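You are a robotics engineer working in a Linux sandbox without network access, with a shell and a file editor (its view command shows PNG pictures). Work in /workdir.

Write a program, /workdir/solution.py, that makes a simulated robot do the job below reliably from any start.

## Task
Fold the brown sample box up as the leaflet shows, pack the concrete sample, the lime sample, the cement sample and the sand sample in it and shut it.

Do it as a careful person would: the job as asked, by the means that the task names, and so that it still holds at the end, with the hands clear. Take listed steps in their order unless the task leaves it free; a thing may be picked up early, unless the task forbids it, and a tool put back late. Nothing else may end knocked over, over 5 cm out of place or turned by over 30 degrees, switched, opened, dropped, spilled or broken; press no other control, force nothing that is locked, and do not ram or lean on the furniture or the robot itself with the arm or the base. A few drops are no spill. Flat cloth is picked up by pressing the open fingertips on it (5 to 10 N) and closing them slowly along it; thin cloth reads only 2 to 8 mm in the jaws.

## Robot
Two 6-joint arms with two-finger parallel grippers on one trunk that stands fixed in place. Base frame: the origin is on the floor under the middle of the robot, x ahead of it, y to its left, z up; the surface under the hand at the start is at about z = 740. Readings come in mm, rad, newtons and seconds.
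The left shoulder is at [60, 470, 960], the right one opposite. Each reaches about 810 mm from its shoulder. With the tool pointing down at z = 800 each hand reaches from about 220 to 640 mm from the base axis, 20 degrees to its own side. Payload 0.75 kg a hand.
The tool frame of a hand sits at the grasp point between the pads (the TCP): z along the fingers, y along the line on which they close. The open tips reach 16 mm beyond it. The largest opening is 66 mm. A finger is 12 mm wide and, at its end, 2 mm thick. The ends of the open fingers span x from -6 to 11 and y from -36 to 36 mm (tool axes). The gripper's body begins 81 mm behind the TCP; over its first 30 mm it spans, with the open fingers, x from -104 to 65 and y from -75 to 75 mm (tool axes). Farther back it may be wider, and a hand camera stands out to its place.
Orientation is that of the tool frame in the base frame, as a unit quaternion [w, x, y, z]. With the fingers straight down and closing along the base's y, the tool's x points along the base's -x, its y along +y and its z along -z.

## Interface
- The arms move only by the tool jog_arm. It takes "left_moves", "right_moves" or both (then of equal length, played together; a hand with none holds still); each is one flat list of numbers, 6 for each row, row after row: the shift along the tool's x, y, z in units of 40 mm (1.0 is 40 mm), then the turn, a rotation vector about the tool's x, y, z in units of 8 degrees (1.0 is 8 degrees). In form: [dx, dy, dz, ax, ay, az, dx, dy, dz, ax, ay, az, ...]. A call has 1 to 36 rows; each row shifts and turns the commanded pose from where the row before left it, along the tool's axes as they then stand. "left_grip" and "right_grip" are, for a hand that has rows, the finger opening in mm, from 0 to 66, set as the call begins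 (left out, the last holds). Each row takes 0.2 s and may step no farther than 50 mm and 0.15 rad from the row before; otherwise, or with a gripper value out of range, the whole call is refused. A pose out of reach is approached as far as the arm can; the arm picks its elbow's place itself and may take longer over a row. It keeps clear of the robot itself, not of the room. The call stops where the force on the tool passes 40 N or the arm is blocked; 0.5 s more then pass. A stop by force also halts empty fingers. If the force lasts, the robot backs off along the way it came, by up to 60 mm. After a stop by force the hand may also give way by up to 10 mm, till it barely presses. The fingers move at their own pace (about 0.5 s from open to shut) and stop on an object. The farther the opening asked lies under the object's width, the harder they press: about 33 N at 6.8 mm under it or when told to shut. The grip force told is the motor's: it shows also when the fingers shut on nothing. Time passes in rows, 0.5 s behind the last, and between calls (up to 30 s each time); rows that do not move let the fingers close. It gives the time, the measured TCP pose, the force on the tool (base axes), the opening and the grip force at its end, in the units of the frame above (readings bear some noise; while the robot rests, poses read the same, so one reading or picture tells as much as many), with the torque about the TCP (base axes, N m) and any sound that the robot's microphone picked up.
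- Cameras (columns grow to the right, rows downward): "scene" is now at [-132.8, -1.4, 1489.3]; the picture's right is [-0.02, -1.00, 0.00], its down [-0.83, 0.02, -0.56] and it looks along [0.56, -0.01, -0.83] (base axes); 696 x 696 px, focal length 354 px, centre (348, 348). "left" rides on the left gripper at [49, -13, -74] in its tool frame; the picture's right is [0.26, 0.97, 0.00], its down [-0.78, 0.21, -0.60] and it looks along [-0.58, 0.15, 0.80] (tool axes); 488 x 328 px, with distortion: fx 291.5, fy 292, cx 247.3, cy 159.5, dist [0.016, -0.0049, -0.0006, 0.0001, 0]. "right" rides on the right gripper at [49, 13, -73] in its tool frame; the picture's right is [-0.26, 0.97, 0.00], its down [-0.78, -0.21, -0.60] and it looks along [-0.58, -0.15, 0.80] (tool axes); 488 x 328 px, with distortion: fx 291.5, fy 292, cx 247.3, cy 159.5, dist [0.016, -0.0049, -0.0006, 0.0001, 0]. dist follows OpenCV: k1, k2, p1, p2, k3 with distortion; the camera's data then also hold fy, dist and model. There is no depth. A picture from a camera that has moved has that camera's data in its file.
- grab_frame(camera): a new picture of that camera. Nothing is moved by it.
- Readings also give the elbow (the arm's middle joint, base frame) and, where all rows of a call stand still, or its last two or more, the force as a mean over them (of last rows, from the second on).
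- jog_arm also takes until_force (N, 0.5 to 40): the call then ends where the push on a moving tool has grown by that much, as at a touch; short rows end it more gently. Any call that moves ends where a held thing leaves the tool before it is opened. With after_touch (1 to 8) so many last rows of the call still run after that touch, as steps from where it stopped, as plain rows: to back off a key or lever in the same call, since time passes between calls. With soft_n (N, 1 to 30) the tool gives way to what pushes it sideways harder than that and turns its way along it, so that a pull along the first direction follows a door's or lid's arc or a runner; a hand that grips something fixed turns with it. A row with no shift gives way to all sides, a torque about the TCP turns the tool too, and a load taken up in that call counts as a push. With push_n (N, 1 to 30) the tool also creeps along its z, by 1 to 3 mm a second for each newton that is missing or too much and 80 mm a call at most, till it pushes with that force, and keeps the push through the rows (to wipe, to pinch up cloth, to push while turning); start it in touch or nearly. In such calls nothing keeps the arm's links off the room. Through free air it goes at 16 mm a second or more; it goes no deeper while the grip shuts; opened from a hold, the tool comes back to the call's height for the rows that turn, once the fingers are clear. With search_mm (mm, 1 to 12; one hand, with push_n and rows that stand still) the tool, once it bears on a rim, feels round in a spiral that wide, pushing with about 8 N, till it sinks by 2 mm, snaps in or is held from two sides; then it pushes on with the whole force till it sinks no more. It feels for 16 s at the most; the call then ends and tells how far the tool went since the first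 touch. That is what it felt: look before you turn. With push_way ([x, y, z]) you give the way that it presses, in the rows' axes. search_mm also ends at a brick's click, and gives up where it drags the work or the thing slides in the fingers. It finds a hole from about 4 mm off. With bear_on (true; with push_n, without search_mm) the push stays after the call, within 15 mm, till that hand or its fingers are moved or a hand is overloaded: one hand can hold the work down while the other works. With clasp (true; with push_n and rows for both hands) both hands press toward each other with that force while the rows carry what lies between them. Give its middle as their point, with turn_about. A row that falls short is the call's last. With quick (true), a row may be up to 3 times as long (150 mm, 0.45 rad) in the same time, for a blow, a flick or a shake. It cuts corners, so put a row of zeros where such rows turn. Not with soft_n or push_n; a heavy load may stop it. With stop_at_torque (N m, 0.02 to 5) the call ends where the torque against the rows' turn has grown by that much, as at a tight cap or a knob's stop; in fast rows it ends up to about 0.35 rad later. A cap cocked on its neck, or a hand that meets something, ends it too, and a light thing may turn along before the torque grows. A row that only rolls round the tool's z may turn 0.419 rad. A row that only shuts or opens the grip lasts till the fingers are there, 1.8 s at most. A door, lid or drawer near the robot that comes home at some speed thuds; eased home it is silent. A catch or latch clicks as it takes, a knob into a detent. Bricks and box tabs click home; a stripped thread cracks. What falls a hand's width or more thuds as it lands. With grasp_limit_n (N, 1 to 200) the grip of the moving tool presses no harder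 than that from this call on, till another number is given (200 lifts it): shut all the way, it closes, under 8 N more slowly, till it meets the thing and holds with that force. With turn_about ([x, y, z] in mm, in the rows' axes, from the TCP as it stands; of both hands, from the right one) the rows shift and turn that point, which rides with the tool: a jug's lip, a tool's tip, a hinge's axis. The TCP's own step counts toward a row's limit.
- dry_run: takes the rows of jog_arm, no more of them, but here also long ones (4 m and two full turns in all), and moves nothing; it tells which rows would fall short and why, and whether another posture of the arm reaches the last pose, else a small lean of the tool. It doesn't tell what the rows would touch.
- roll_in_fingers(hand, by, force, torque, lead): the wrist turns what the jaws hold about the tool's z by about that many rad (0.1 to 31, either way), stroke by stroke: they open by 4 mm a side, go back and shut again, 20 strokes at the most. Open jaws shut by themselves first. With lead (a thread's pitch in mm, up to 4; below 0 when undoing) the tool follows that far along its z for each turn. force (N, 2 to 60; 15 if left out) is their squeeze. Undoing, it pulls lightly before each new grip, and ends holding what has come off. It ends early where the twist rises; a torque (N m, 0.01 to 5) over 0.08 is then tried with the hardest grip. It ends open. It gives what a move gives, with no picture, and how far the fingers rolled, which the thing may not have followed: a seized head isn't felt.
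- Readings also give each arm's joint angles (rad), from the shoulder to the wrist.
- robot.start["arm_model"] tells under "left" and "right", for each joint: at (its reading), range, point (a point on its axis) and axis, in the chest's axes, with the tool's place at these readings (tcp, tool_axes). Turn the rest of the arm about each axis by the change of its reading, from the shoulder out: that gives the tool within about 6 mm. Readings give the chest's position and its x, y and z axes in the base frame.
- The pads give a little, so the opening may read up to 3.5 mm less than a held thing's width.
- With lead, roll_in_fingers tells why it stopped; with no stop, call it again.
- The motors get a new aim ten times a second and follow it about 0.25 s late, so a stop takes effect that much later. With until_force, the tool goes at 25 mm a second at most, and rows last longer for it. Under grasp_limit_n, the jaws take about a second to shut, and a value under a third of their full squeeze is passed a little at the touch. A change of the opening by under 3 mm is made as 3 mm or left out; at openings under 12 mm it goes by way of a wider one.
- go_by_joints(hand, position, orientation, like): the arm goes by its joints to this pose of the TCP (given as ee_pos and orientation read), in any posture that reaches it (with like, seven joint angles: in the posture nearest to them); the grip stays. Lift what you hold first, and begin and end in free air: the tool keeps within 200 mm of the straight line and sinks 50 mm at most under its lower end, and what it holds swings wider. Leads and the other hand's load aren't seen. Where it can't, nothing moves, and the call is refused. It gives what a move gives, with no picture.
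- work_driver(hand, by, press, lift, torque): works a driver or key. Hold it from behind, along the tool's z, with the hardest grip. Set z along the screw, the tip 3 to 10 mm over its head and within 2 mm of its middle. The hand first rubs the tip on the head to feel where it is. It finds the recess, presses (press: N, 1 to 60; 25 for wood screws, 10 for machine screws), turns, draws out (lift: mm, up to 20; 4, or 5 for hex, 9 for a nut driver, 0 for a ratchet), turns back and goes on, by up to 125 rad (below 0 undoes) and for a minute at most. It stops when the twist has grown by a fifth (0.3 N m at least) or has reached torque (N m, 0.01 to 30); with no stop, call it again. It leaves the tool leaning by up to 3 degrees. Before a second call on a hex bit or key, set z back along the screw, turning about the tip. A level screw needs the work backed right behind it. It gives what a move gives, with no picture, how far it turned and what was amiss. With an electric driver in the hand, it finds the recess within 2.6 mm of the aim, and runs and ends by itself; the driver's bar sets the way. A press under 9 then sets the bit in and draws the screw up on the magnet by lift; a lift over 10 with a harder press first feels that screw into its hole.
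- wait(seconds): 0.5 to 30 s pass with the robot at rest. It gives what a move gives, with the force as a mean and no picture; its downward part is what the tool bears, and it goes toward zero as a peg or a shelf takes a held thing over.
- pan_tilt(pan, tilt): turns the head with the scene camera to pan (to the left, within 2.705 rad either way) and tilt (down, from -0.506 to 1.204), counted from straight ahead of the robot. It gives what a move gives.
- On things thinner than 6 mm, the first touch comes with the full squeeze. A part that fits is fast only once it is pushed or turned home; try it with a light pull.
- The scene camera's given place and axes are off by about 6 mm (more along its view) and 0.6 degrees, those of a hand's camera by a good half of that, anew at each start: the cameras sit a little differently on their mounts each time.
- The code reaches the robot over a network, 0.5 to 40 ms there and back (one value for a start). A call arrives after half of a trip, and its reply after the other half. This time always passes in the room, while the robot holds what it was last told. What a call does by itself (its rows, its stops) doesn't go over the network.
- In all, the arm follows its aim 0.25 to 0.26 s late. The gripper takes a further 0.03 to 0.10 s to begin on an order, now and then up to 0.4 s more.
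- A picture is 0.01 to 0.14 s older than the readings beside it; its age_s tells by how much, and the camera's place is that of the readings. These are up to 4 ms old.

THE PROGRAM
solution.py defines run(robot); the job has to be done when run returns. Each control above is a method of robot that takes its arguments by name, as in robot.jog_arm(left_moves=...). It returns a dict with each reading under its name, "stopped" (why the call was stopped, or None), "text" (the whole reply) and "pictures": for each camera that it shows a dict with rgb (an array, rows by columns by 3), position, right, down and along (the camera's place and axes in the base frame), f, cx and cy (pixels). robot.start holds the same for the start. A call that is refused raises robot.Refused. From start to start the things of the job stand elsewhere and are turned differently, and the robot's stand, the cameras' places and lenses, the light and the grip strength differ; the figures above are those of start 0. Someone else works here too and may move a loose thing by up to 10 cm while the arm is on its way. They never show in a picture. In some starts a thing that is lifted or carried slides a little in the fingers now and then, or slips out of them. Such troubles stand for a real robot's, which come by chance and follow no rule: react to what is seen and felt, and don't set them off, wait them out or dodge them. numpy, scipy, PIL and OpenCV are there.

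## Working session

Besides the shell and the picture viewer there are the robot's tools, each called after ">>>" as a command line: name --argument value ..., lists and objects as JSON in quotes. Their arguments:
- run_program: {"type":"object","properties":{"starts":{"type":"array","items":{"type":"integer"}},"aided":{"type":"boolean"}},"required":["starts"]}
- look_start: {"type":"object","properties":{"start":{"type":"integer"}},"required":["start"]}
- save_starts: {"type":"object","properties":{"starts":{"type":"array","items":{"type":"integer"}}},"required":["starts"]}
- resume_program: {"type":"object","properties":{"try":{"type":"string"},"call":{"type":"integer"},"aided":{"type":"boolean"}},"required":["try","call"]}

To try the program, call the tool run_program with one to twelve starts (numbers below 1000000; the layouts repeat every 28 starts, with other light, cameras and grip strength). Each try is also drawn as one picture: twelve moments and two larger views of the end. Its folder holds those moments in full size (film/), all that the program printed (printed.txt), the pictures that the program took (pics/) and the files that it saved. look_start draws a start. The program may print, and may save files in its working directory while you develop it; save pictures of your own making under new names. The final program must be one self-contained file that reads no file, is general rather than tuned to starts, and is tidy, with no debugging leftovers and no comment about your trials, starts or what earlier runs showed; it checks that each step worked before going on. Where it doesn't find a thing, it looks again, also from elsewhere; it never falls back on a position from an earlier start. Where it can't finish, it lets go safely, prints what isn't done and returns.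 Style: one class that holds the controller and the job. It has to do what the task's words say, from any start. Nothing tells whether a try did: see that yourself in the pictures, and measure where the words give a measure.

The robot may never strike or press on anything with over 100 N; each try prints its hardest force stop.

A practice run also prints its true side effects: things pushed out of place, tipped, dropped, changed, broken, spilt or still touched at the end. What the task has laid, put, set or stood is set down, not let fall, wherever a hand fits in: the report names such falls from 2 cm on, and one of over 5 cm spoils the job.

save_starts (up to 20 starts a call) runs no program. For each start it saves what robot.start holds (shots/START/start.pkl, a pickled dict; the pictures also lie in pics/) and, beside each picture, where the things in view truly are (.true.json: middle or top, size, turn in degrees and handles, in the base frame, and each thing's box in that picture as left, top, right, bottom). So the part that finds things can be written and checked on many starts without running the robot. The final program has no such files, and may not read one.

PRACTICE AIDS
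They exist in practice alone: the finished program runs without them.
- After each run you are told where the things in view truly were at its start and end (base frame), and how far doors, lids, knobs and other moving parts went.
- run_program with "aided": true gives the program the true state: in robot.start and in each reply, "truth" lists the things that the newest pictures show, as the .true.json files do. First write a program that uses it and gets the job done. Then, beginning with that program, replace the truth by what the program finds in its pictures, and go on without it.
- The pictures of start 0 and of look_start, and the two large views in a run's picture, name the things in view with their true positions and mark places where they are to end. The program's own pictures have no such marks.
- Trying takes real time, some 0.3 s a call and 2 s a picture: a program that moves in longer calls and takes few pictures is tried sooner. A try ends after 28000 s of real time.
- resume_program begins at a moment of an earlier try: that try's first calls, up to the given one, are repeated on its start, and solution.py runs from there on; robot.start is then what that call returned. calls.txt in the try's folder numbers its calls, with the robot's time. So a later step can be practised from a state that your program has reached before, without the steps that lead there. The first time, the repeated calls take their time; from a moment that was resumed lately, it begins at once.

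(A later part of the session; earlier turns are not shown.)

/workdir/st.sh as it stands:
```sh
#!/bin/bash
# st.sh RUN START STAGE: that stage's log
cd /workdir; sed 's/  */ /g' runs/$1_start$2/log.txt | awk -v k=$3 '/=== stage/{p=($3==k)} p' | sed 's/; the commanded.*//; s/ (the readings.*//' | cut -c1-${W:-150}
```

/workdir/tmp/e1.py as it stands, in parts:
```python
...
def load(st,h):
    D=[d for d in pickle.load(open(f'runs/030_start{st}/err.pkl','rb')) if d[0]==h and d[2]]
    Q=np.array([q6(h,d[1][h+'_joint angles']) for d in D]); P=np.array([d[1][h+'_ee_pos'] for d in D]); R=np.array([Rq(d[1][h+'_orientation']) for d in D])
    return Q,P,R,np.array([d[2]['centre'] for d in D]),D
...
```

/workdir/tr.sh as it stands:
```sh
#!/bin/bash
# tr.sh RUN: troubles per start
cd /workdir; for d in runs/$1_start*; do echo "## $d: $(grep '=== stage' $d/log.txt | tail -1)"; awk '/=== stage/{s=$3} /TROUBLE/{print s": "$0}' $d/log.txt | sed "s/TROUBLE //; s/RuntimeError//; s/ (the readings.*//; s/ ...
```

View /workdir/tmp/m.png

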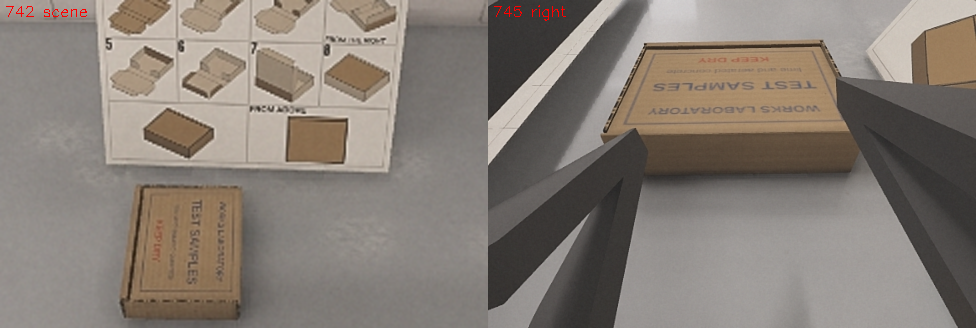

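>>> run_program --starts '[0,5,10,13,21,23,2,7]' --aided true

```text
start 0: the program ran to its end; ended at 1087 s after 639 calls; force stops 0; side effects: none; picture: runs/058_start0/film.png
truly, at the start (base frame, mm): brown sample box middle [389.0, -81.0, 741.0], turned -6.0 degrees; concrete sample middle [363.0, -315.0, 754.0], turned 24.0 degrees; brown sample box inside top [390.0, -79.0, 743.0], turned -6.0 degrees; lime sample middle [431.0, 248.0, 756.0], turned 72.0 degrees; cement sample middle [579.0, -413.0, 756.0], turned -174.0 degrees; sand sample middle [308.0, 218.0, 756.0], turned -118.0 degrees; brown sample box back wall middle [399.0, 12.0, 741.0], turned to -0.0 degrees (shut 90.0, open 0.0); brown sample box lid middle [407.0, 100.0, 741.0], turned to 0.0 degrees (shut 90.0, open 0.0); brown sample box left back ear middle [286.0, 23.0, 741.0], turned to 0.0 degrees (shut 90.0, open 0.0); brown sample box left lid wing middle [305.0, 113.0, 741.0], turned to 0.0 degrees (shut 90.0, open 0.0); brown sample box inner wall middle [375.0, -223.0, 741.0], turned to 0.0 degrees (shut 90.0, open 0.0); brown sample box wall top middle [378.0, -198.0, 741.0], turned to -0.0 degrees (shut 90.0, open 0.0); brown sample box front wall middle [380.0, -174.0, 741.0], turned to -0.0 degrees (shut 90.0, open 0.0); brown sample box left front ear middle [268.0, -164.0, 741.0], turned to -0.0 degrees (shut 90.0, open 0.0); brown sample box left side middle [277.0, -70.0, 741.0], turned to 0.0 degrees (shut 90.0, open 0.0); brown sample box lid flap middle [416.0, 183.0, 741.0], turned to 0.0 degrees (shut 90.0, open 0.0)
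truly, at the end (base frame, mm): brown sample box middle [397.0, -57.0, 741.0], turned -1.0 degrees; concrete sample middle [297.0, -353.0, 754.0], turned 30.0 degrees; brown sample box inside top [397.0, -55.0, 743.0], turned -1.0 degrees; lime sample middle [435.0, 300.0, 756.0], turned 71.0 degrees; cement sample middle [579.0, -413.0, 756.0], turned -174.0 degrees; sand sample middle [312.0, 304.0, 756.0], turned -104.0 degrees; brown sample box lid flap middle [401.0, 208.0, 742.0], turned to 0.0 degrees (shut 90.0, open 0.0); brown sample box inner wall middle [395.0, -137.0, 784.0], turned to 63.4 degrees (shut 90.0, open 0.0); brown sample box front wall middle [395.0, -144.0, 757.0], turned to 44.4 degrees (shut 90.0, open 0.0); brown sample box left lid wing middle [297.0, 129.0, 742.0], turned to 0.1 degrees (shut 90.0, open 0.0)
truly, parts that move: brown sample box back wall turns from 90 (shut) to 0 (open) degrees: -0 at the start, -0 to 2.3 on the way, 0 at the end; brown sample box lid turns from 90 (shut) to 0 (open) degrees: 0 at the start, -0.5 to 0.3 on the way, -0 at the end; brown sample box left back ear turns from 90 (shut) to 0 (open) degrees: 0 at the start, -23 to 158.3 on the way, 90.4 at the end; brown sample box left lid wing turns from 90 (shut) to 0 (open) degrees: 0 at the start, 0 to 0.2 on the way, 0.1 at the end; brown sample box inner wall turns from 90 (shut) to 0 (open) degrees: 0 at the start, 0 to 109.5 on the way, 63.4 at the end; brown sample box wall top turns from 90 (shut) to 0 (open) degrees: -0 at the start, -0 to 98.2 on the way, 56.3 at the end; brown sample box front wall turns from 90 (shut) to 0 (open) degrees: -0 at the start, -0.3 to 90.9 on the way, 44.4 at the end; brown sample box left front ear turns from 90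 (shut) to 0 (open) degrees: -0 at the start, -23.1 to 154 on the way, 85.7 at the end

start 5: the program ran to its end; ended at 1010 s after 601 calls; force stops 0; side effects: none; picture: runs/058_start5/film.png
truly, at the start (base frame, mm): brown sample box middle [423.0, 128.0, 741.0], turned -33.0 degrees; concrete sample middle [335.0, -249.0, 754.0], turned 118.0 degrees; brown sample box inside top [424.0, 129.0, 743.0], turned -33.0 degrees; lime sample middle [375.0, 376.0, 756.0], turned 17.0 degrees; cement sample middle [535.0, -200.0, 756.0], turned 91.0 degrees; sand sample middle [521.0, 431.0, 756.0], turned 110.0 degrees; brown sample box inner wall middle [345.0, 8.0, 741.0], turned to 0.0 degrees (shut 90.0, open 0.0); brown sample box wall top middle [359.0, 29.0, 741.0], turned to -0.0 degrees (shut 90.0, open 0.0); brown sample box left back ear middle [378.0, 267.0, 741.0], turned to 0.0 degrees (shut 90.0, open 0.0); brown sample box front wall middle [372.0, 50.0, 741.0], turned to -0.0 degrees (shut 90.0, open 0.0); brown sample box left side middle [328.0, 189.0, 741.0], turned to 0.0 degrees (shut 90.0, open 0.0); brown sample box right front ear middle [466.0, -13.0, 741.0], turned to -0.0 degrees (shut 90.0, open 0.0); brown sample box left lid wing middle [436.0, 339.0, 741.0], turned to 0.0 degrees (shut 90.0, open 0.0); brown sample box back wall middle [474.0, 206.0, 741.0], turned to -0.0 degrees (shut 90.0, open 0.0); brown sample box left front ear middle [276.0, 109.0, 741.0], turned to -0.0 degrees (shut 90.0, open 0.0); brown sample box lid middle [521.0, 280.0, 741.0], turned to 0.0 degrees (shut 90.0, open 0.0)
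truly, at the end (base frame, mm): brown sample box middle [395.0, -49.0, 741.0], turned 0.0 degrees; concrete sample middle [314.0, -427.0, 754.0], turned 15.0 degrees; brown sample box inside top [395.0, -47.0, 743.0], turned 0.0 degrees; lime sample middle [365.0, 424.0, 756.0], turned 17.0 degrees; cement sample middle [540.0, -354.0, 756.0], turned 75.0 degrees; sand sample middle [525.0, 468.0, 756.0], turned 65.0 degrees; brown sample box lid flap middle [394.0, 216.0, 742.0], turned to 0.2 degrees (shut 90.0, open 0.0); brown sample box inner wall middle [396.0, -182.0, 763.0], turned to 1.4 degrees (shut 90.0, open 0.0); brown sample box wall top middle [396.0, -166.0, 745.0], turned to 47.2 degrees (shut 90.0, open 0.0); brown sample box left lid wing middle [291.0, 135.0, 742.0], turned to 0.2 degrees (shut 90.0, open 0.0); brown sample box left front ear middle [327.0, -119.0, 767.0], turned to 86.1 degrees (shut 90.0, open 0.0); brown sample box front wall middle [395.0, -142.0, 742.0], turned to 0.9 degrees (shut 90.0, open 0.0)
truly, parts that move: brown sample box inner wall turns from 90 (shut) to 0 (open) degrees: 0 at the start, 0 to 14.6 on the way, 1.4 at the end; brown sample box wall top turns from 90 (shut) to 0 (open) degrees: -0 at the start, -0.1 to 95 on the way, 47.2 at the end; brown sample box left back ear turns from 90 (shut) to 0 (open) degrees: 0 at the start, -20.1 to 160.4 on the way, 91.8 at the end; brown sample box front wall turns from 90 (shut) to 0 (open) degrees: -0 at the start, -0.3 to 9.7 on the way, 0.9 at the end; brown sample box left side turns from 90 (shut) to 0 (open) degrees: 0 at the start, 0 to 143.1 on the way, 81 at the end; brown sample box right front ear turns from 90 (shut) to 0 (open) degrees: -0 at the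 start, -27.9 to 147.1 on the way, 82.5 at the end; brown sample box left lid wing turns from 90 (shut) to 0 (open) degrees: 0 at the start, 0 to 0.4 on the way, 0.2 at the end; brown sample box back wall turns from 90 (shut) to 0 (open) degrees: -0 at the start, -0.1 to 0.4 on the way, 0 at the end

start 10: the program ran to its end; ended at 626 s after 353 calls; force stops 0; side effects: none; picture: runs/058_start10/film.png
truly, at the start (base frame, mm): brown sample box middle [484.0, 172.0, 741.0], turned -180.0 degrees; concrete sample middle [530.0, -211.0, 754.0], turned 83.0 degrees; brown sample box inside top [484.0, 170.0, 743.0], turned -180.0 degrees; lime sample middle [413.0, 432.0, 756.0], turned 112.0 degrees; cement sample middle [611.0, -129.0, 756.0], turned 55.0 degrees; sand sample middle [585.0, 422.0, 756.0], turned -130.0 degrees; brown sample box right lid wing middle [382.0, -13.0, 741.0], turned to 0.0 degrees (shut 90.0, open 0.0); brown sample box lid flap middle [486.0, -93.0, 741.0], turned to 0.0 degrees (shut 90.0, open 0.0); brown sample box lid middle [485.0, -10.0, 741.0], turned to 0.0 degrees (shut 90.0, open 0.0); brown sample box right back ear middle [372.0, 78.0, 741.0], turned to 0.0 degrees (shut 90.0, open 0.0); brown sample box inner wall middle [483.0, 314.0, 741.0], turned to 0.0 degrees (shut 90.0, open 0.0); brown sample box wall top middle [483.0, 290.0, 741.0], turned to -0.0 degrees (shut 90.0, open 0.0); brown sample box front wall middle [483.0, 265.0, 741.0], turned to -0.0 degrees (shut 90.0, open 0.0); brown sample box right front ear middle [370.0, 266.0, 741.0], turned to -0.0 degrees (shut 90.0, open 0.0); brown sample box back wall middle [485.0, 78.0, 741.0], turned to -0.0 degrees (shut 90.0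, open 0.0); brown sample box left front ear middle [596.0, 268.0, 741.0], turned to -0.0 degrees (shut 90.0, open 0.0)
truly, at the end (base frame, mm): brown sample box middle [404.0, 73.0, 742.0], turned -179.0 degrees; concrete sample middle [527.0, -299.0, 754.0], turned 14.0 degrees; brown sample box inside top [404.0, 71.0, 743.0], turned -179.0 degrees; lime sample middle [413.0, 432.0, 756.0], turned 112.0 degrees; cement sample middle [599.0, -375.0, 756.0], turned 41.0 degrees; sand sample middle [585.0, 422.0, 756.0], turned -130.0 degrees; brown sample box inner wall middle [401.0, 215.0, 742.0], turned to -0.0 degrees (shut 90.0, open 0.0); brown sample box lid flap middle [409.0, -192.0, 742.0], turned to 0.1 degrees (shut 90.0, open 0.0); brown sample box wall top middle [401.0, 191.0, 742.0], turned to -0.0 degrees (shut 90.0, open 0.0); brown sample box right front ear middle [336.0, 141.0, 765.0], turned to 86.2 degrees (shut 90.0, open 0.0); brown sample box front wall middle [402.0, 166.0, 742.0], turned to 0.1 degrees (shut 90.0, open 0.0)
truly, parts that move: brown sample box right lid wing turns from 90 (shut) to 0 (open) degrees: 0 at the start, 0 to 0.3 on the way, 0.2 at the end; brown sample box lid flap turns from 90 (shut) to 0 (open) degrees: 0 at the start, 0 to 0.2 on the way, 0.1 at the end; brown sample box lid turns from 90 (shut) to 0 (open) degrees: 0 at the start, -0.1 to 0.2 on the way, 0 at the end; brown sample box right back ear turns from 90 (shut) to 0 (open) degrees: 0 at the start, -32.4 to 160.4 on the way, 92 at the end; brown sample box inner wall turns from 90 (shut) to 0 (open) degrees: 0 at the start, 0 to 0 on the way, -0 at the end; brown sample box wall top turns from 90 (shut) to 0 (open) degrees: -0 at the start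, -0 to -0 on the way, -0 at the end; brown sample box front wall turns from 90 (shut) to 0 (open) degrees: -0 at the start, -0 to 0.6 on the way, 0.1 at the end; brown sample box right front ear turns from 90 (shut) to 0 (open) degrees: -0 at the start, -32.4 to 153.1 on the way, 86.2 at the end

start 13: the program ran to its end; ended at 646 s after 331 calls; force stops 0; side effects: none; picture: runs/058_start13/film.png
truly, at the start (base frame, mm): brown sample box middle [459.0, 122.0, 741.0], turned -180.0 degrees; concrete sample middle [624.0, -381.0, 754.0], turned 55.0 degrees; brown sample box inside top [459.0, 120.0, 743.0], turned -180.0 degrees; lime sample middle [532.0, 450.0, 756.0], turned 155.0 degrees; cement sample middle [445.0, -344.0, 756.0], turned -9.0 degrees; sand sample middle [581.0, 326.0, 756.0], turned 11.0 degrees; brown sample box right lid wing middle [356.0, -62.0, 741.0], turned to 0.0 degrees (shut 90.0, open 0.0); brown sample box lid flap middle [459.0, -143.0, 741.0], turned to 0.0 degrees (shut 90.0, open 0.0); brown sample box lid middle [459.0, -59.0, 741.0], turned to 0.0 degrees (shut 90.0, open 0.0); brown sample box right back ear middle [346.0, 29.0, 741.0], turned to 0.0 degrees (shut 90.0, open 0.0); brown sample box right front ear middle [346.0, 217.0, 741.0], turned to -0.0 degrees (shut 90.0, open 0.0); brown sample box right side middle [346.0, 122.0, 741.0], turned to 0.0 degrees (shut 90.0, open 0.0); brown sample box front wall middle [459.0, 215.0, 741.0], turned to -0.0 degrees (shut 90.0, open 0.0); brown sample box wall top middle [459.0, 240.0, 741.0], turned to -0.0 degrees (shut 90.0, open 0.0); brown sample box back wall middle [459.0, 29.0, 741.0], turned to -0.0 degrees (shut 90.0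, open 0.0); brown sample box inner wall middle [459.0, 265.0, 741.0], turned to 0.0 degrees (shut 90.0, open 0.0)
truly, at the end (base frame, mm): brown sample box middle [408.0, 56.0, 742.0], turned -179.0 degrees; concrete sample middle [624.0, -381.0, 754.0], turned 55.0 degrees; brown sample box inside top [408.0, 54.0, 743.0], turned -179.0 degrees; lime sample middle [532.0, 450.0, 756.0], turned 155.0 degrees; cement sample middle [445.0, -344.0, 756.0], turned -9.0 degrees; sand sample middle [581.0, 326.0, 756.0], turned 11.0 degrees; brown sample box lid flap middle [411.0, -209.0, 742.0], turned to 0.1 degrees (shut 90.0, open 0.0); brown sample box inner wall middle [406.0, 198.0, 742.0], turned to -0.0 degrees (shut 90.0, open 0.0); brown sample box wall top middle [406.0, 174.0, 742.0], turned to -0.0 degrees (shut 90.0, open 0.0); brown sample box right front ear middle [340.0, 125.0, 766.0], turned to 85.7 degrees (shut 90.0, open 0.0); brown sample box front wall middle [406.0, 149.0, 742.0], turned to 0.1 degrees (shut 90.0, open 0.0); brown sample box right lid wing middle [307.0, -130.0, 742.0], turned to 0.1 degrees (shut 90.0, open 0.0)
truly, parts that move: brown sample box right lid wing turns from 90 (shut) to 0 (open) degrees: 0 at the start, 0 to 0.1 on the way, 0.1 at the end; brown sample box lid flap turns from 90 (shut) to 0 (open) degrees: 0 at the start, 0 to 0.2 on the way, 0.1 at the end; brown sample box lid turns from 90 (shut) to 0 (open) degrees: 0 at the start, -0.1 to 0.3 on the way, 0 at the end; brown sample box right back ear turns from 90 (shut) to 0 (open) degrees: 0 at the start, -20.3 to 158.2 on the way, 87.9 at the end; brown sample box right front ear turns from 90 (shut) to 0 (open) degrees: -0 at the start, -20.4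 to 150.9 on the way, 85.7 at the end; brown sample box right side turns from 90 (shut) to 0 (open) degrees: 0 at the start, 0 to 143.2 on the way, 83.8 at the end; brown sample box front wall turns from 90 (shut) to 0 (open) degrees: -0 at the start, -0 to 0.6 on the way, 0.1 at the end; brown sample box wall top turns from 90 (shut) to 0 (open) degrees: -0 at the start, -0 to -0 on the way, -0 at the end

start 21: the program ran to its end; ended at 631 s after 336 calls; force stops 3, the hardest at 52 N; side effects: none; picture: runs/058_start21/film.png
truly, at the start (base frame, mm): brown sample box middle [486.0, -38.0, 741.0], turned 5.0 degrees; concrete sample middle [332.0, -233.0, 754.0], turned 55.0 degrees; brown sample box inside top [486.0, -36.0, 743.0], turned 5.0 degrees; lime sample middle [437.0, 333.0, 756.0], turned 59.0 degrees; cement sample middle [469.0, -311.0, 756.0], turned -119.0 degrees; sand sample middle [445.0, 489.0, 756.0], turned 105.0 degrees; brown sample box left front ear middle [382.0, -142.0, 741.0], turned to -0.0 degrees (shut 90.0, open 0.0); brown sample box left side middle [373.0, -47.0, 741.0], turned to 0.0 degrees (shut 90.0, open 0.0); brown sample box left lid wing middle [367.0, 137.0, 741.0], turned to 0.0 degrees (shut 90.0, open 0.0); brown sample box lid flap middle [463.0, 226.0, 741.0], turned to 0.0 degrees (shut 90.0, open 0.0); brown sample box lid middle [470.0, 143.0, 741.0], turned to 0.0 degrees (shut 90.0, open 0.0); brown sample box left back ear middle [366.0, 45.0, 741.0], turned to 0.0 degrees (shut 90.0, open 0.0); brown sample box front wall middle [494.0, -130.0, 741.0], turned to -0.0 degrees (shut 90.0, open 0.0); brown sample box wall top middle [496.0, -155.0, 741.0], turned to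 -0.0 degrees (shut 90.0, open 0.0); brown sample box inner wall middle [499.0, -180.0, 741.0], turned to 0.0 degrees (shut 90.0, open 0.0); brown sample box back wall middle [478.0, 55.0, 741.0], turned to -0.0 degrees (shut 90.0, open 0.0)
truly, at the end (base frame, mm): brown sample box middle [408.0, -56.0, 742.0], turned 1.0 degrees; concrete sample middle [317.0, -350.0, 754.0], turned 29.0 degrees; brown sample box inside top [408.0, -54.0, 743.0], turned 1.0 degrees; lime sample middle [437.0, 333.0, 756.0], turned 59.0 degrees; cement sample middle [527.0, -348.0, 756.0], turned -120.0 degrees; sand sample middle [445.0, 489.0, 756.0], turned 105.0 degrees; brown sample box lid flap middle [402.0, 209.0, 742.0], turned to 0.2 degrees (shut 90.0, open 0.0); brown sample box inner wall middle [411.0, -198.0, 742.0], turned to -0.0 degrees (shut 90.0, open 0.0); brown sample box left front ear middle [302.0, -150.0, 760.0], turned to -29.6 degrees (shut 90.0, open 0.0); brown sample box wall top middle [411.0, -174.0, 742.0], turned to -0.0 degrees (shut 90.0, open 0.0); brown sample box front wall middle [410.0, -149.0, 742.0], turned to 0.3 degrees (shut 90.0, open 0.0); brown sample box left lid wing middle [301.0, 126.0, 742.0], turned to 0.3 degrees (shut 90.0, open 0.0)
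truly, parts that move: brown sample box left front ear turns from 90 (shut) to 0 (open) degrees: -0 at the start, -57.3 to -0 on the way, -29.6 at the end; brown sample box left side turns from 90 (shut) to 0 (open) degrees: 0 at the start, 0 to 154 on the way, 80.1 at the end; brown sample box left lid wing turns from 90 (shut) to 0 (open) degrees: 0 at the start, 0 to 0.3 on the way, 0.3 at the end; brown sample box lid flap turns from 90 (shut) to 0 (open) degrees: 0 at the start, 0 to 0.2 on the way, 0.2 at the end; brown sample box lid turns from 90 (shut) to 0 (open) degrees: 0 at the start, -0.1 to 0.5 on the way, 0.1 at the end; brown sample box left back ear turns from 90 (shut) to 0 (open) degrees: 0 at the start, -57.2 to 0.1 on the way, -31.9 at the end; brown sample box front wall turns from 90 (shut) to 0 (open) degrees: -0 at the start, -0 to 0.3 on the way, 0.3 at the end; brown sample box wall top turns from 90 (shut) to 0 (open) degrees: -0 at the start, -0 to -0 on the way, -0 at the end

start 23: the program ran to its end; ended at 633 s after 351 calls; force stops 0; side effects: none; picture: runs/058_start23/film.png
truly, at the start (base frame, mm): brown sample box middle [472.0, 155.0, 741.0], turned -178.0 degrees; concrete sample middle [392.0, -210.0, 754.0], turned 92.0 degrees; brown sample box inside top [472.0, 153.0, 743.0], turned -178.0 degrees; lime sample middle [337.0, 407.0, 756.0], turned -136.0 degrees; cement sample middle [638.0, -105.0, 756.0], turned -81.0 degrees; sand sample middle [481.0, 453.0, 756.0], turned -165.0 degrees; brown sample box right front ear middle [355.0, 246.0, 741.0], turned to -0.0 degrees (shut 90.0, open 0.0); brown sample box inner wall middle [466.0, 297.0, 741.0], turned to 0.0 degrees (shut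 90.0, open 0.0); brown sample box wall top middle [467.0, 273.0, 741.0], turned to -0.0 degrees (shut 90.0, open 0.0); brown sample box front wall middle [468.0, 248.0, 741.0], turned to -0.0 degrees (shut 90.0, open 0.0); brown sample box right lid wing middle [377.0, -33.0, 741.0], turned to 0.0 degrees (shut 90.0, open 0.0); brown sample box right back ear middle [363.0, 58.0, 741.0], turned to 0.0 degrees (shut 90.0, open 0.0); brown sample box right side middle [359.0, 150.0, 741.0], turned to 0.0 degrees (shut 90.0, open 0.0); brown sample box lid middle [480.0, -26.0, 741.0], turned to 0.0 degrees (shut 90.0, open 0.0); brown sample box lid flap middle [483.0, -110.0, 741.0], turned to 0.0 degrees (shut 90.0, open 0.0); brown sample box left front ear middle [581.0, 255.0, 741.0], turned to -0.0 degrees (shut 90.0, open 0.0)
truly, at the end (base frame, mm): brown sample box middle [400.0, 71.0, 742.0], turned -179.0 degrees; concrete sample middle [394.0, -303.0, 754.0], turned 31.0 degrees; brown sample box inside top [400.0, 69.0, 743.0], turned -179.0 degrees; lime sample middle [337.0, 407.0, 756.0], turned -136.0 degrees; cement sample middle [569.0, -305.0, 756.0], turned -51.0 degrees; sand sample middle [481.0, 453.0, 756.0], turned -165.0 degrees; brown sample box inner wall middle [397.0, 213.0, 742.0], turned to -0.0 degrees (shut 90.0, open 0.0); brown sample box lid flap middle [405.0, -194.0, 742.0], turned to 0.2 degrees (shut 90.0, open 0.0); brown sample box wall top middle [397.0, 189.0, 742.0], turned to -0.0 degrees (shut 90.0, open 0.0); brown sample box right front ear middle [332.0, 139.0, 765.0], turned to 86.3 degrees (shut 90.0, open 0.0); brown sample box front wall middle [398.0, 164.0, 742.0], turned to 0.1 degrees (shut 90.0, open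 0.0); brown sample box left front ear middle [464.0, 144.0, 764.0], turned to 83.3 degrees (shut 90.0, open 0.0)
truly, parts that move: brown sample box right front ear turns from 90 (shut) to 0 (open) degrees: -0 at the start, -32.2 to 152.2 on the way, 86.3 at the end; brown sample box inner wall turns from 90 (shut) to 0 (open) degrees: 0 at the start, 0 to 0 on the way, -0 at the end; brown sample box wall top turns from 90 (shut) to 0 (open) degrees: -0 at the start, -0 to -0 on the way, -0 at the end; brown sample box front wall turns from 90 (shut) to 0 (open) degrees: -0 at the start, -0 to 0.3 on the way, 0.1 at the end; brown sample box right lid wing turns from 90 (shut) to 0 (open) degrees: 0 at the start, 0 to 0.2 on the way, 0.2 at the end; brown sample box right back ear turns from 90 (shut) to 0 (open) degrees: 0 at the start, -32.2 to 160.1 on the way, 90.7 at the end; brown sample box right side turns from 90 (shut) to 0 (open) degrees: 0 at the start, 0 to 147.4 on the way, 85 at the end; brown sample box lid turns from 90 (shut) to 0 (open) degrees: 0 at the start, -0.1 to 0.1 on the way, 0 at the end

start 2: the program ran to its end; ended at 718 s after 403 calls; force stops 1, the hardest at 40 N; side effects: none; picture: runs/058_start2/film.png
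truly, at the start (base frame, mm): brown sample box middle [463.0, -75.0, 741.0], turned 40.0 degrees; concrete sample middle [290.0, -285.0, 754.0], turned 81.0 degrees; brown sample box inside top [462.0, -73.0, 743.0], turned 40.0 degrees; lime sample middle [488.0, 213.0, 756.0], turned -27.0 degrees; cement sample middle [479.0, -320.0, 756.0], turned 76.0 degrees; sand sample middle [658.0, 345.0, 756.0], turned 80.0 degrees; brown sample box left side middle [376.0, -148.0, 741.0], turned to 0.0 degrees (shut 90.0, open 0.0); brown sample box left back ear middle [317.0, -77.0, 741.0], turned to 0.0 degrees (shut 90.0, open 0.0); brown sample box left front ear middle [438.0, -220.0, 741.0], turned to -0.0 degrees (shut 90.0, open 0.0); brown sample box left lid wing middle [265.0, -1.0, 741.0], turned to 0.0 degrees (shut 90.0, open 0.0); brown sample box back wall middle [403.0, -3.0, 741.0], turned to -0.0 degrees (shut 90.0, open 0.0); brown sample box lid flap middle [292.0, 128.0, 741.0], turned to 0.0 degrees (shut 90.0, open 0.0); brown sample box front wall middle [523.0, -146.0, 741.0], turned to -0.0 degrees (shut 90.0, open 0.0); brown sample box lid middle [346.0, 64.0, 741.0], turned to 0.0 degrees (shut 90.0, open 0.0); brown sample box wall top middle [539.0, -165.0, 741.0], turned to -0.0 degrees (shut 90.0, open 0.0); brown sample box inner wall middle [555.0, -184.0, 741.0], turned to 0.0 degrees (shut 90.0, open 0.0)
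truly, at the end (base frame, mm): brown sample box middle [426.0, -53.0, 742.0], turned 5.0 degrees; concrete sample middle [290.0, -346.0, 754.0], turned 30.0 degrees; brown sample box inside top [426.0, -51.0, 743.0], turned 5.0 degrees; lime sample middle [510.0, 305.0, 756.0], turned -11.0 degrees; cement sample middle [540.0, -350.0, 756.0], turned 76.0 degrees; sand sample middle [658.0, 345.0, 756.0], turned 80.0 degrees; brown sample box lid flap middle [405.0, 211.0, 742.0], turned to 0.1 degrees (shut 90.0, open 0.0); brown sample box inner wall middle [438.0, -195.0, 742.0], turned to 0.0 degrees (shut 90.0, open 0.0); brown sample box wall top middle [436.0, -171.0, 742.0], turned to 0.0 degrees (shut 90.0, open 0.0); brown sample box left front ear middle [313.0, -134.0, 761.0], turned to -82.9 degrees (shut 90.0, open 0.0); brown sample box front wall middle [434.0, -146.0, 742.0], turned to 0.1 degrees (shut 90.0, open 0.0)
truly, parts that move: brown sample box left side turns from 90 (shut) to 0 (open) degrees: 0 at the start, 0 to 158.6 on the way, 86.6 at the end; brown sample box left back ear turns from 90 (shut) to 0 (open) degrees: 0 at the start, -72.1 to 0.2 on the way, -41.2 at the end; brown sample box left front ear turns from 90 (shut) to 0 (open) degrees: -0 at the start, -140 to -0 on the way, -82.9 at the end; brown sample box left lid wing turns from 90 (shut) to 0 (open) degrees: 0 at the start, 0 to 0.6 on the way, 0.6 at the end; brown sample box back wall turns from 90 (shut) to 0 (open) degrees: -0 at the start, -0.1 to 0.2 on the way, -0 at the end; brown sample box lid flap turns from 90 (shut) to 0 (open) degrees: 0 at the start, 0 to 0.1 on the way, 0.1 at the end; brown sample box front wall turns from 90 (shut) to 0 (open)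 degrees: -0 at the start, -0 to 0.2 on the way, 0.1 at the end; brown sample box lid turns from 90 (shut) to 0 (open) degrees: 0 at the start, -0.1 to 0.6 on the way, 0 at the end

start 7: the program ran to its end; ended at 1564 s after 866 calls; force stops 1, the hardest at 41 N; side effects: parcel lid is still touched; picture: runs/058_start7/film.png
truly, at the start (base frame, mm): brown sample box middle [355.0, 76.0, 741.0], turned 167.0 degrees; concrete sample middle [539.0, -294.0, 754.0], turned -37.0 degrees; brown sample box inside top [354.0, 74.0, 743.0], turned 167.0 degrees; lime sample middle [311.0, 394.0, 756.0], turned 93.0 degrees; cement sample middle [340.0, -278.0, 756.0], turned 48.0 degrees; sand sample middle [409.0, 290.0, 756.0], turned -110.0 degrees; brown sample box lid middle [314.0, -100.0, 741.0], turned to 0.0 degrees (shut 90.0, open 0.0); brown sample box inner wall middle [387.0, 215.0, 741.0], turned to 0.0 degrees (shut 90.0, open 0.0); brown sample box wall top middle [382.0, 191.0, 741.0], turned to -0.0 degrees (shut 90.0, open 0.0); brown sample box left lid wing middle [413.0, -127.0, 741.0], turned to 0.0 degrees (shut 90.0, open 0.0); brown sample box lid flap middle [295.0, -182.0, 741.0], turned to 0.0 degrees (shut 90.0, open 0.0); brown sample box back wall middle [334.0, -15.0, 741.0], turned to -0.0 degrees (shut 90.0, open 0.0); brown sample box front wall middle [376.0, 167.0, 741.0], turned to -0.0 degrees (shut 90.0, open 0.0); brown sample box left front ear middle [486.0, 143.0, 741.0], turned to -0.0 degrees (shut 90.0, open 0.0); brown sample box left back ear middle [444.0, -40.0, 741.0], turned to 0.0 degrees (shut 90.0, open 0.0); brown sample box right lid wing middle [212.0, -80.0, 741.0], turned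 to 0.0 degrees (shut 90.0, open 0.0)
truly, at the end (base frame, mm): lime sample middle [268.0, 548.0, 775.0], turned 11.0 degrees; sand sample middle [346.0, 545.0, 775.0], turned -174.0 degrees; brown sample box lid flap middle [305.0, 525.0, 993.0], turned to 68.8 degrees (shut 90.0, open 0.0); brown sample box lid middle [304.0, 477.0, 936.0], turned to 34.2 degrees (shut 90.0, open 0.0); brown sample box right lid wing middle [220.0, 496.0, 931.0], turned to 98.6 degrees (shut 90.0, open 0.0); brown sample box back wall middle [302.0, 448.0, 856.0], turned to 42.9 degrees (shut 90.0, open 0.0); brown sample box right back ear middle [236.0, 470.0, 849.0], turned to 89.1 degrees (shut 90.0, open 0.0); brown sample box right side middle [214.0, 523.0, 804.0], turned to 89.9 degrees (shut 90.0, open 0.0); brown sample box inner wall middle [307.0, 569.0, 763.0], turned to 96.9 degrees (shut 90.0, open 0.0)
truly, parts that move: brown sample box lid turns from 90 (shut) to 0 (open) degrees: 0 at the start, -0.4 to 88.4 on the way, 34.2 at the end; brown sample box inner wall turns from 90 (shut) to 0 (open) degrees: 0 at the start, 0 to 110 on the way, 96.9 at the end; brown sample box wall top turns from 90 (shut) to 0 (open) degrees: -0 at the start, -0.1 to 98.1 on the way, 82 at the end; brown sample box left lid wing turns from 90 (shut) to 0 (open) degrees: 0 at the start, 0 to 172 on the way, 98.2 at the end; brown sample box lid flap turns from 90 (shut) to 0 (open) degrees: 0 at the start, 0 to 122.2 on the way, 68.8 at the end; brown sample box back wall turns from 90 (shut) to 0 (open) degrees: -0 at the start, -1.6 to 90.9 on the way, 42.9 at the end; brown sample box front wall turns from 90 (shut) to 0 (open) degrees: -0 at the start, -0.2 to 91.2 on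 the way, 89.4 at the end; brown sample box left front ear turns from 90 (shut) to 0 (open) degrees: -0 at the start, -12.7 to 149.5 on the way, 89.5 at the end
```

```bash
cd /workdir; ./tr.sh 058; ./st.sh 058 10 4 | grep "'right'\]\|'left'\]"; python3 - <<'E'
import pickle,cv2,numpy as np
ims=[]
for s in (10,13,23):
    P=[p for p in pickle.load(open(f'/workdir/runs/058_start{s}/pics.pkl','rb')) if p[0]!='scene']
    c,p,r,n,box,folds,T=P[-1]; im=np.ascontiguousarray(p['rgb'][...,::-1]); cv2.putText(im,f'{s} {n} {c}',(4,16),0,.5,(0,0,255),1); ims.append(im)
cv2.imwrite('/workdir/tmp/m.png',np.hstack(ims))
E
```

```text
## runs/058_start0: === stage 5 after call 419
1: check_fold<fold_side ('the card has sprung back too far')
1: check_fold<fold_side ('the card has sprung back too far')
4: fold_ears<<lambda> ('an ear has sprung back')
5: fold_front ('the tabs of the inner wall are not home')
5: fold_front ('the tabs of the inner wall are not home')
5: fold_front ('the tabs of the inner wall are not home')
## runs/058_start10: === stage 4 after call 254
4: fold_ears<<lambda> ('an ear has sprung back')
4: fold_ears<<lambda> ('an ear has sprung back')
4: fold_ears<<lambda> ('an ear has sprung back')
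## runs/058_start13: === stage 4 after call 232
1: check_fold<fold_side ('the card has sprung back too far')
4: fold_ears<<lambda> ('an ear has sprung back')
4: fold_ears<<lambda> ('an ear has sprung back')
4: fold_ears<<lambda> ('an ear has sprung back')
## runs/058_start2: === stage 3 after call 292
1: check_fold<fold_side ('the card has sprung back too far')
3: come_down<fold_ear<fold_ears<<lambda> ('stopped in row 4 (right hand): the force on the tool passed its limit at 40 N
3: fold_ears<<lambda> ('an ear has sprung back')
3: fold_ears<<lambda> ('an ear has sprung back')
## runs/058_start21: === stage 3 after call 267
1: check_fold<fold_side ('the card has sprung back too far')
3: come_down<fold_ear<fold_ears<<lambda> ('stopped in row 4 (right hand): the force on the tool passed its limit at 52 N
3: come_down<fold_ear<fold_ears<<lambda> ('stopped in row 4 (right hand): the force on the tool passed its limit at 46 N
3: come_down<fold_ear<fold_ears<<lambda> ('stopped in row 4 (right hand): the force on the tool passed its limit at 41 N
## runs/058_start23: === stage 4 after call 252
4: fold_ears<<lambda> ('an ear has sprung back')
4: fold_ears<<lambda> ('an ear has sprung back')
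4: fold_ears<<lambda> ('an ear has sprung back')
## runs/058_start5: === stage 5 after call 430
1: check_fold<fold_side ('the card has sprung back too far')
4: fold_ears<<lambda> ('an ear has sprung back')
5: fold_front ('the finger slips off the edge of the card')
5: fold_front ('the finger slips off the edge of the card')
5: fold_front ('the finger slips off the edge of the card')
## runs/058_start7: === stage 12 after call 866
1: check_fold<fold_side ('the card has sprung back too far')
1: check_fold<fold_side ('the card has sprung back too far')
2: check_fold<fold_side ('the card has sprung back too far')
4: fold_ears<<lambda> ('an ear has sprung back')
5: roll_front<fold_front ('stopped in row 3 (left hand): the force on the tool passed its limit at 41 N
track ['right'] 0.95 [ 403.2 68.3 -179.6] ('side', 1)=86 ('side', -1)=79 
track ['right'] 0.92 [ 403.4 68.7 -179.5] ('side', 1)=86 ('side', -1)=79 
track ['right'] 0.96 [ 404.8 67.2 -179.6] ('side', 1)=86 ('side', -1)=84 
```

View /workdir/tmp/m.png

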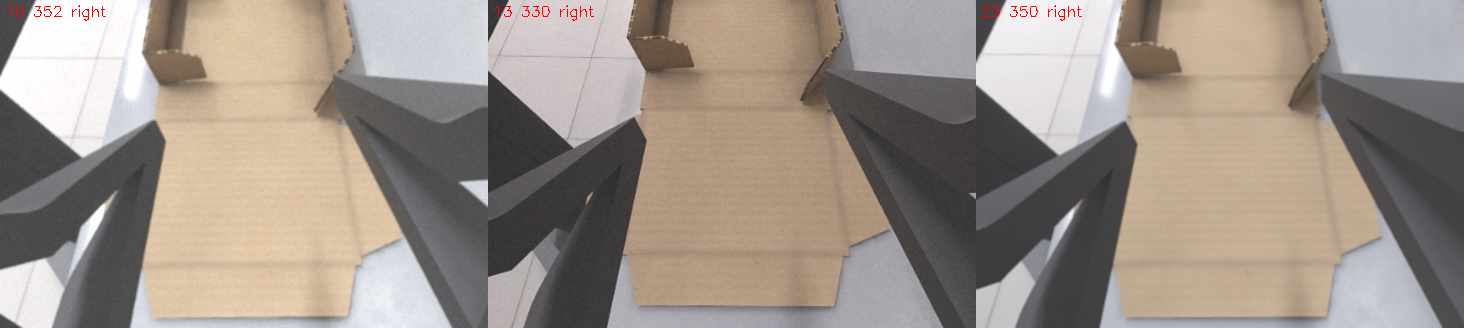

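```bash
cd /workdir; ./st.sh 058 10 4 | grep "fold_ear\|TROU" | sed -n 8,25p; ./st.sh 058 13 4 | grep "fold_ear\|TROU" | sed -n 8,15p;  ./st.sh 058 5 4 | grep "fold_ear\|TROU" | sed -n 8,23p; echo; ./st.sh 058 21 1 | grep -v "carry\|slide\|^track \['scene'\] [01]\.[0-9]* \[[^]]*\] *$"
```

```text
[503] fold_ear r(-52,85,17)e(-2,3,5) BE-=75 S-=82 
[505] fold_ear r(-88,132,19)e(0,0,7)w46 BE-=35 S-=84 
[507] fold_ear r(-60,103,10)e(2,3,-2)w46 BE-=52 
[510] fold_ear r(-60,44,17)e(1,0,5) BE-=35 
[510] fold_ear r(-80,44,9)e(-1,3,-3)w15 S-=87 
[515] fold_ear r(-56,45,9)e(5,1,-3)w56 S-=85 
[517] fold_ear r(-50,89,87)e(3,1,-3)w56 
TROUBLE fold_ears < <lambda> RuntimeError('an ear has sprung back')
[550] fold_ear r(-57,87,16)e(-8,4,4) BE-=71 S-=82 
[552] fold_ear r(-88,135,18)e(0,2,6)w46 BE-=36 
[554] fold_ear r(-63,105,10)e(-1,5,-2)w46 BE-=48 
[557] fold_ear r(-66,46,15)e(-5,2,3) BE-=36 
[557] fold_ear r(-87,47,8)e(-7,6,-4)w15 BE-=31 
[562] fold_ear r(-62,47,8)e(-1,3,-4)w56 
[564] fold_ear r(-54,92,89)e(-1,4,-1)w56 
TROUBLE fold_ears < <lambda> RuntimeError('an ear has sprung back')
[597] fold_ear r(-54,87,15)e(-5,5,3) BE-=72 
[599] fold_ear r(-88,133,15)e(-1,1,3)w46 BE-=36 S-=83 
[518] fold_ear r(-51,83,13)e(-2,1,1) BE-=75 
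[521] fold_ear r(-85,132,12)e(3,0,0)w46 BE-=35 
[522] fold_ear r(-60,101,7)e(1,1,-5)w46 BE-=52 
[525] fold_ear r(-61,44,13)e(0,0,1) BE-=35 
[526] fold_ear r(-82,46,6)e(-3,4,-6)w15 S-=83 
[530] fold_ear r(-60,46,7)e(2,2,-5)w55 S-=86 
[532] fold_ear r(-53,89,85)e(1,1,-5)w55 
TROUBLE fold_ears < <lambda> RuntimeError('an ear has sprung back')
[692] fold_ear l(-49,85,14)e(0,2,2) box(397,-68,0.0,t0) BE-=78 S-=84 
[694] fold_ear l(-87,133,13)e(0,1,1)w46 BE-=37 
[696] fold_ear l(-62,99,16)e(-1,0,4)w46 BE-=57 
[698] fold_ear l(-61,44,17)e(0,0,5) BE-=37 
[700] fold_ear l(-83,42,14)e(-4,1,2)w15 S-=87 
[704] fold_ear l(-64,45,9)e(-2,1,-3)w56 S-=86 
[706] fold_ear l(-57,88,90)e(-3,0,0)w56 
TROUBLE fold_ears < <lambda> RuntimeError('an ear has sprung back')
[740] fold_ear l(-51,83,10)e(-2,1,-2) BE-=78 
[742] fold_ear l(-88,130,11)e(-1,-2,-1)w46 BE-=38 S-=84 
[744] fold_ear l(-64,98,12)e(-3,-2,0)w46 BE-=59 
[746] fold_ear l(-60,45,11)e(1,1,-1) BE-=131 
[747] fold_ear l(-82,42,11)e(-2,1,-1)w15 BE-=160 S-=82 
[752] fold_ear l(-63,46,7)e(-1,2,-5)w55 BE-=134 
[754] fold_ear l(-57,87,88)e(-4,-1,-2)w55 BE-=92 

=== stage 1 after call 60
track ['scene'] 1.01 [423.2 -66.2 1.6] box(422,-67,2.0,t0) 
[170] lift_off l(-7,190,25)e(-2,2,-4)w0 r(-7,-12,27)e(0,-1,-2)w0 
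[183] bear_down l(50,13,1)e(0,3,-2)w0F(5,-9,21) 
travel box(422,-66,2.0,t0) 
[193] swing_edge r(-141,-2,1)e(0,-2,2)F(-1,-1,15) 
[194] swing_edge r(-133,-2,1)e(2,-2,2)F(-18,-5,8) l(51,14,1)e(1,5,-2)w0F(8,-6,20) box(423,-65,2.0,t0) 
[198] swing_edge r(-89,-21,28)e(34,-21,-2)F(0,-1,-5) box(424,-65,3.0,t0) S-=7 
[200] raise_panel r(-145,-2,46)e(-2,-2,-2) l(51,16,2)e(1,6,-1)w0F(-5,4,24) box(424,-64,3.0,t0) 
track ['right'] 0.84 [426. -69.3 2.9] ('side', -1)=41 
[216] swing_edge r(-131,1,16)e(0,1,0) 
[218] swing_edge r(-118,-3,15)e(4,-3,0)F(-4,-7,1) l(48,18,2)e(1,6,-1)w0F(6,-3,23) 
[220] swing_edge r(-95,-9,23)e(15,-9,-2)F(-2,-3,-2) 
[221] lead r(-95,-2,33)e(6,-2,2)F(0,-1,-3) 
[222] lead r(-89,-3,33)e(4,-3,0)F(4,7,-2) 
[223] lead r(-81,-2,34)e(4,-2,2)F(1,3,1) 
[224] lead r(-77,-3,27)e(1,-3,-2)F(1,1,2) 
[225] lead r(-75,-1,23)e(-4,-1,-2)F(1,2,2) 
[226] lead r(-72,0,19)e(-5,0,-3)F(-2,-3,2) 
[226] lead r(-69,3,21)e(-1,3,-1)F(-3,-4,-1) 
wait30 box(423,-64,3.0,t0) 
[261] raise_panel r(-132,0,87)e(-2,0,-3) l(49,19,1)e(2,7,-1)w0F(-4,3,24) 
[263] lift_off l(48,21,25)e(0,2,-3)w0 box(421,-59,3.0,t0) 
track ['scene', 'right'] 0.99 [422.8 -58.5 2.9] ('side', -1)=3 
TROUBLE check_fold < fold_side RuntimeError('the card has sprung back too far')
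track ['scene'] 0.99 [421.1 -58.6 2.5] ('side', -1)=7 
[286] bear_down l(52,13,1)e(2,3,-2)w0F(-1,-3,21) box(421,-58,3.0,t0) 
[295] swing_edge r(-140,0,1)e(1,0,2) box(420,-58,3.0,t0) 
[296] swing_edge r(-133,-2,1)e(2,-2,2)F(-11,-6,4) l(52,12,1)e(2,3,-1)w0F(6,-6,20) box(421,-58,3.0,t0) S-=6 
[300] swing_edge r(-125,-2,22)e(-4,-2,-4)F(-11,-3,-3) box(421,-57,3.0,t0) S-=36 
[302] raise_panel r(-143,-2,47)e(0,-2,-1) l(53,13,1)e(3,4,-1)w0F(6,-8,21) S-=16 
track ['right'] 0.93 [423.2 -57.5 2.8] ('side', -1)=12 
[319] swing_edge r(-140,-2,1)e(0,-2,2) 
[320] swing_edge r(-131,-1,1)e(1,-1,2)F(-10,-9,5) l(50,13,2)e(3,4,-1)w0F(2,-3,20) 
[323] swing_edge r(-122,-2,18)e(-2,-2,-4)F(-9,-1,-4) S-=43 
[325] raise_panel r(-144,-2,46)e(0,-2,-2) l(50,13,2)e(2,4,-1)w0F(-4,0,22) box(420,-56,3.0,t0) S-=19 
track ['right'] 0.98 [423.4 -57.8 2.8] ('side', -1)=21 
[342] swing_edge r(-138,-2,3)e(0,-2,2) 
[344] swing_edge r(-131,-2,3)e(-1,-2,1)F(-8,-8,2) l(50,14,2)e(2,5,-1)w0F(4,-4,20) 
[348] swing_edge r(-104,-1,27)e(3,-1,1)F(-6,-3,-3) S-=72 
[349] lead r(-99,-2,28)e(2,-2,-3)F(0,11,-6) S-=81 
[350] lead r(-92,-3,30)e(2,-3,-2)F(-1,8,-6) S-=96 
[351] lead r(-80,-3,31)e(5,-3,-1)F(1,9,-4) S-=116 
[352] lead r(-73,-4,33)e(4,-4,3)F(-4,-1,4) S-=125 
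[353] lead r(-68,-4,28)e(3,-4,3)F(-4,-2,8) S-=136 FE-=-3 BE-=-3 
[354] lead r(-66,-3,25)e(2,-3,4)F(-4,-4,14) S-=142 FE-=-13 BE-=-13 
[354] lead r(-64,-3,23)e(4,-3,2)F(-10,-16,18) S-=146 FE-=-24 BE-=-24 
wait30 box(420,-55,3.0,t0) S-=154 FE-=-57 BE-=-57 
[388] raise_panel r(-131,0,85)e(0,0,-5) l(50,15,1)e(2,6,-2)w0F(3,-5,25) S-=92 BE-=-32 FE-=-32 
[391] lift_off l(50,18,23)e(0,2,-4)w0 box(418,-50,3.0,t0) 
track ['scene', 'right'] 0.96 [418.9 -49.6 2.7] ('side', -1)=107 
```

```bash
cd /workdir; ./st.sh 058 0 5 | grep -v "let_go\|^track \['scene'\] [01]\.[0-9]* \[[^]]*\] *$" | sed -n '31,75p'; echo; ./st.sh 058 5 5 | grep -v "let_go\|^track \['scene'\] [01]\.[0-9]* \[[^]]*\] *$" | sed -n '11,32p'
```

```text
come_down wt=51 fw=36 
settle wt=49 
settle wt=47 
[883] roll_front r(0,-47,67)e(0,3,1)w54F(-5,-4,4) wt=68 iw=4 fw=76 FE+=87 
[884] roll_front r(1,-61,44)e(1,-3,-2)w50F(-5,-7,6) box(405,-71,0.0,t0) wt=70 fw=79 FE+=88 
[885] roll_front r(1,-60,45)e(1,-2,-1)w50F(-3,-6,3) wt=64 fw=83 FE+=89 
[886] roll_front r(1,-55,39)e(1,0,1)w48F(0,-5,-2) wt=68 iw=7 fw=91 FE-=98 FE+=100 S+=84 
[887] roll_front r(2,-55,34)e(2,0,3)w45F(-2,-5,3) wt=77 iw=10 FE-=99 S-=87 S+=87 
[888] roll_front r(3,-55,28)e(3,0,2)w41F(-5,-9,10) wt=89 iw=17 FE+=97 FE-=97 S-=90 S+=90 
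[890] roll_front r(4,-55,22)e(4,1,3)w37F(1,-5,8) wt=98 iw=22 FE+=92 FE-=93 
[892] roll_front r(2,-56,14)e(2,1,1)w32F(0,-4,6) box(406,-71,0.0,t0) iw=42 FE+=91 FE-=91 
[894] roll_front r(-1,-58,6)e(-1,1,-1)w28F(-3,-6,5) box(405,-71,0.0,t0) iw=54 FE-=90 FE+=90 
[897] roll_front r(-1,-60,6)e(-1,1,-1)w26 box(406,-70,0.0,t0) iw=63 fw=88 wt=94 
[898] roll_front r(-1,-61,6)e(-1,2,-2)w23 iw=66 wt=93 
[899] roll_front r(-1,-62,6)e(-1,2,-2)w19 iw=85 wt=81 
[901] roll_front r(-1,-64,6)e(-1,2,-3)w14 iw=99 wt=73 
[903] roll_front r(-2,-67,7)e(-2,1,-3)w10 box(405,-70,0.0,t0) fw=90 iw=109 wt=70 S-=89 
[904] roll_front r(-3,-68,7)e(-3,1,-3)w8 wt=71 
[906] roll_front r(-4,-67,7)e(-4,1,-3)w8F(3,5,-1) box(404,-70,-1.0,t0) 
[907] roll_front r(-4,-68,7)e(-4,1,-3)w8F(3,4,2) 
[908] roll_front r(-5,-68,7)e(-5,0,-3)w9F(0,2,0) box(403,-71,-1.0,t0) 
[910] roll_front r(-4,-72,7)e(-4,-3,-3)w24 
[911] roll_front r(0,-70,76)e(0,-1,-4)w24 
travel box(403,-70,-1.0,t0) 
[918] click_front r(1,-67,48)e(1,-1,1)w40 
[919] click_front r(0,-66,48)e(0,0,2)w40F(2,1,14) iw=108 
[920] click_front r(1,-66,48)e(1,0,2)w40F(4,2,18) 
[921] click_front r(1,-66,48)e(1,0,2)w40F(3,2,22) 
[922] click_front r(1,-66,48)e(1,0,2)w40F(4,4,27) 
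[924] click_front r(1,-66,90)e(1,0,0)w40 
[929] click_front r(41,-65,49)e(1,1,2)w40 
[930] click_front r(42,-65,49)e(2,1,3)w40F(-2,-2,13) 
[931] click_front r(42,-65,48)e(2,1,2)w40F(-2,-2,17) 
[932] click_front r(42,-65,49)e(2,1,3)w39F(5,4,23) iw=107 
[933] click_front r(41,-66,49)e(1,0,3)w39F(1,3,25) 
[935] click_front r(40,-66,88)e(0,0,-2)w40 
[940] click_front r(-40,-65,49)e(0,1,2)w40 
[941] click_front r(-39,-66,48)e(1,0,2)w40F(-3,-2,12) 
[942] click_front r(-39,-65,49)e(1,1,3)w40F(2,3,18) 
[943] click_front r(-39,-65,49)e(1,1,3)w40F(0,-1,22) 
[944] click_front r(-40,-65,48)e(0,1,2)w40F(2,3,27) 
[947] click_front r(-40,-66,89)e(0,0,-1)w40 
[949] lift_off l(-4,60,25)e(-2,3,-3)w0 box(401,-65,-1.0,t0) 
track ['scene', 'right'] 0.83 [400.2 -61.3 -0.6] 
TROUBLE fold_front RuntimeError('the tabs of the inner wall are not home')

[800] crease_wall_top r(0,-151,79)e(0,-1,-1) l(1,55,4)e(2,-1,1)w0F(-2,1,28) iw=1 wt=46 
track ['scene'] 1.00 [401.4 -64.2 0.1] front wall=6 wall top=-3 inner wall=39 
[806] crease_wall_top r(2,-166,1)e(2,2,2)F(-4,-3,10) 
[807] crease_wall_top r(-11,-141,2)e(-11,22,3)F(-4,-4,1) l(1,53,4)e(3,-1,2)w0F(2,1,26) 
[811] crease_wall_top r(-12,-132,28)e(-12,19,-1)F(0,-1,-6) wt=54 fw=4 
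[814] crease_wall_top r(-6,-123,34)e(-6,7,1)F(-7,-6,1) l(1,54,4)e(3,-1,1)w0F(-4,3,27) iw=3 wt=65 fw=7 
[815] lead r(-2,-124,34)e(-2,1,-1)F(-6,-7,1) fw=6 
[816] lead r(1,-119,36)e(1,-2,0)F(-6,-8,2) iw=4 wt=75 
[817] lead r(2,-112,37)e(2,-1,1)F(-7,-8,1) iw=6 fw=7 wt=85 
[817] lead r(1,-109,38)e(1,1,2)F(-6,-8,1) fw=9 wt=86 
[820] crease_wall_top r(0,-151,70)e(0,-1,-3) l(2,54,5)e(4,-1,2)w0F(-1,-1,29) iw=1 wt=46 fw=1 
track ['scene'] 1.00 [401.4 -64.1 0. ] front wall=7 wall top=-3 inner wall=39 
[825] crease_wall_top r(-2,-168,1)e(-2,0,2)F(-7,-5,14) 
[826] crease_wall_top r(-16,-130,3)e(-16,33,4)F(-2,-3,3) l(2,54,5)e(3,-1,2)w0F(2,4,26) wt=48 
[831] crease_wall_top r(-17,-123,29)e(-17,28,-1)F(0,-2,-7) wt=60 fw=8 
[833] crease_wall_top r(-5,-123,34)e(-5,7,1)F(-6,-6,0) l(2,54,4)e(3,0,2)w0F(0,0,25) iw=3 wt=66 fw=7 
[834] lead r(-1,-124,35)e(-1,1,0)F(-6,-6,0) 
[835] lead r(0,-119,36)e(0,-2,0)F(-6,-7,0) iw=4 wt=73 
[836] lead r(1,-113,36)e(1,-2,0)F(-8,-8,2) iw=5 wt=84 
[837] lead r(1,-110,36)e(1,0,0)F(-7,-9,1) wt=88 
[839] crease_wall_top r(-2,-154,69)e(-2,-4,-4) l(2,54,4)e(3,0,1)w0F(0,-1,28) iw=1 wt=47 fw=1 
track ['scene'] 1.00 [401.3 -64.1 0. ] front wall=7 wall top=-3 inner wall=39 
```

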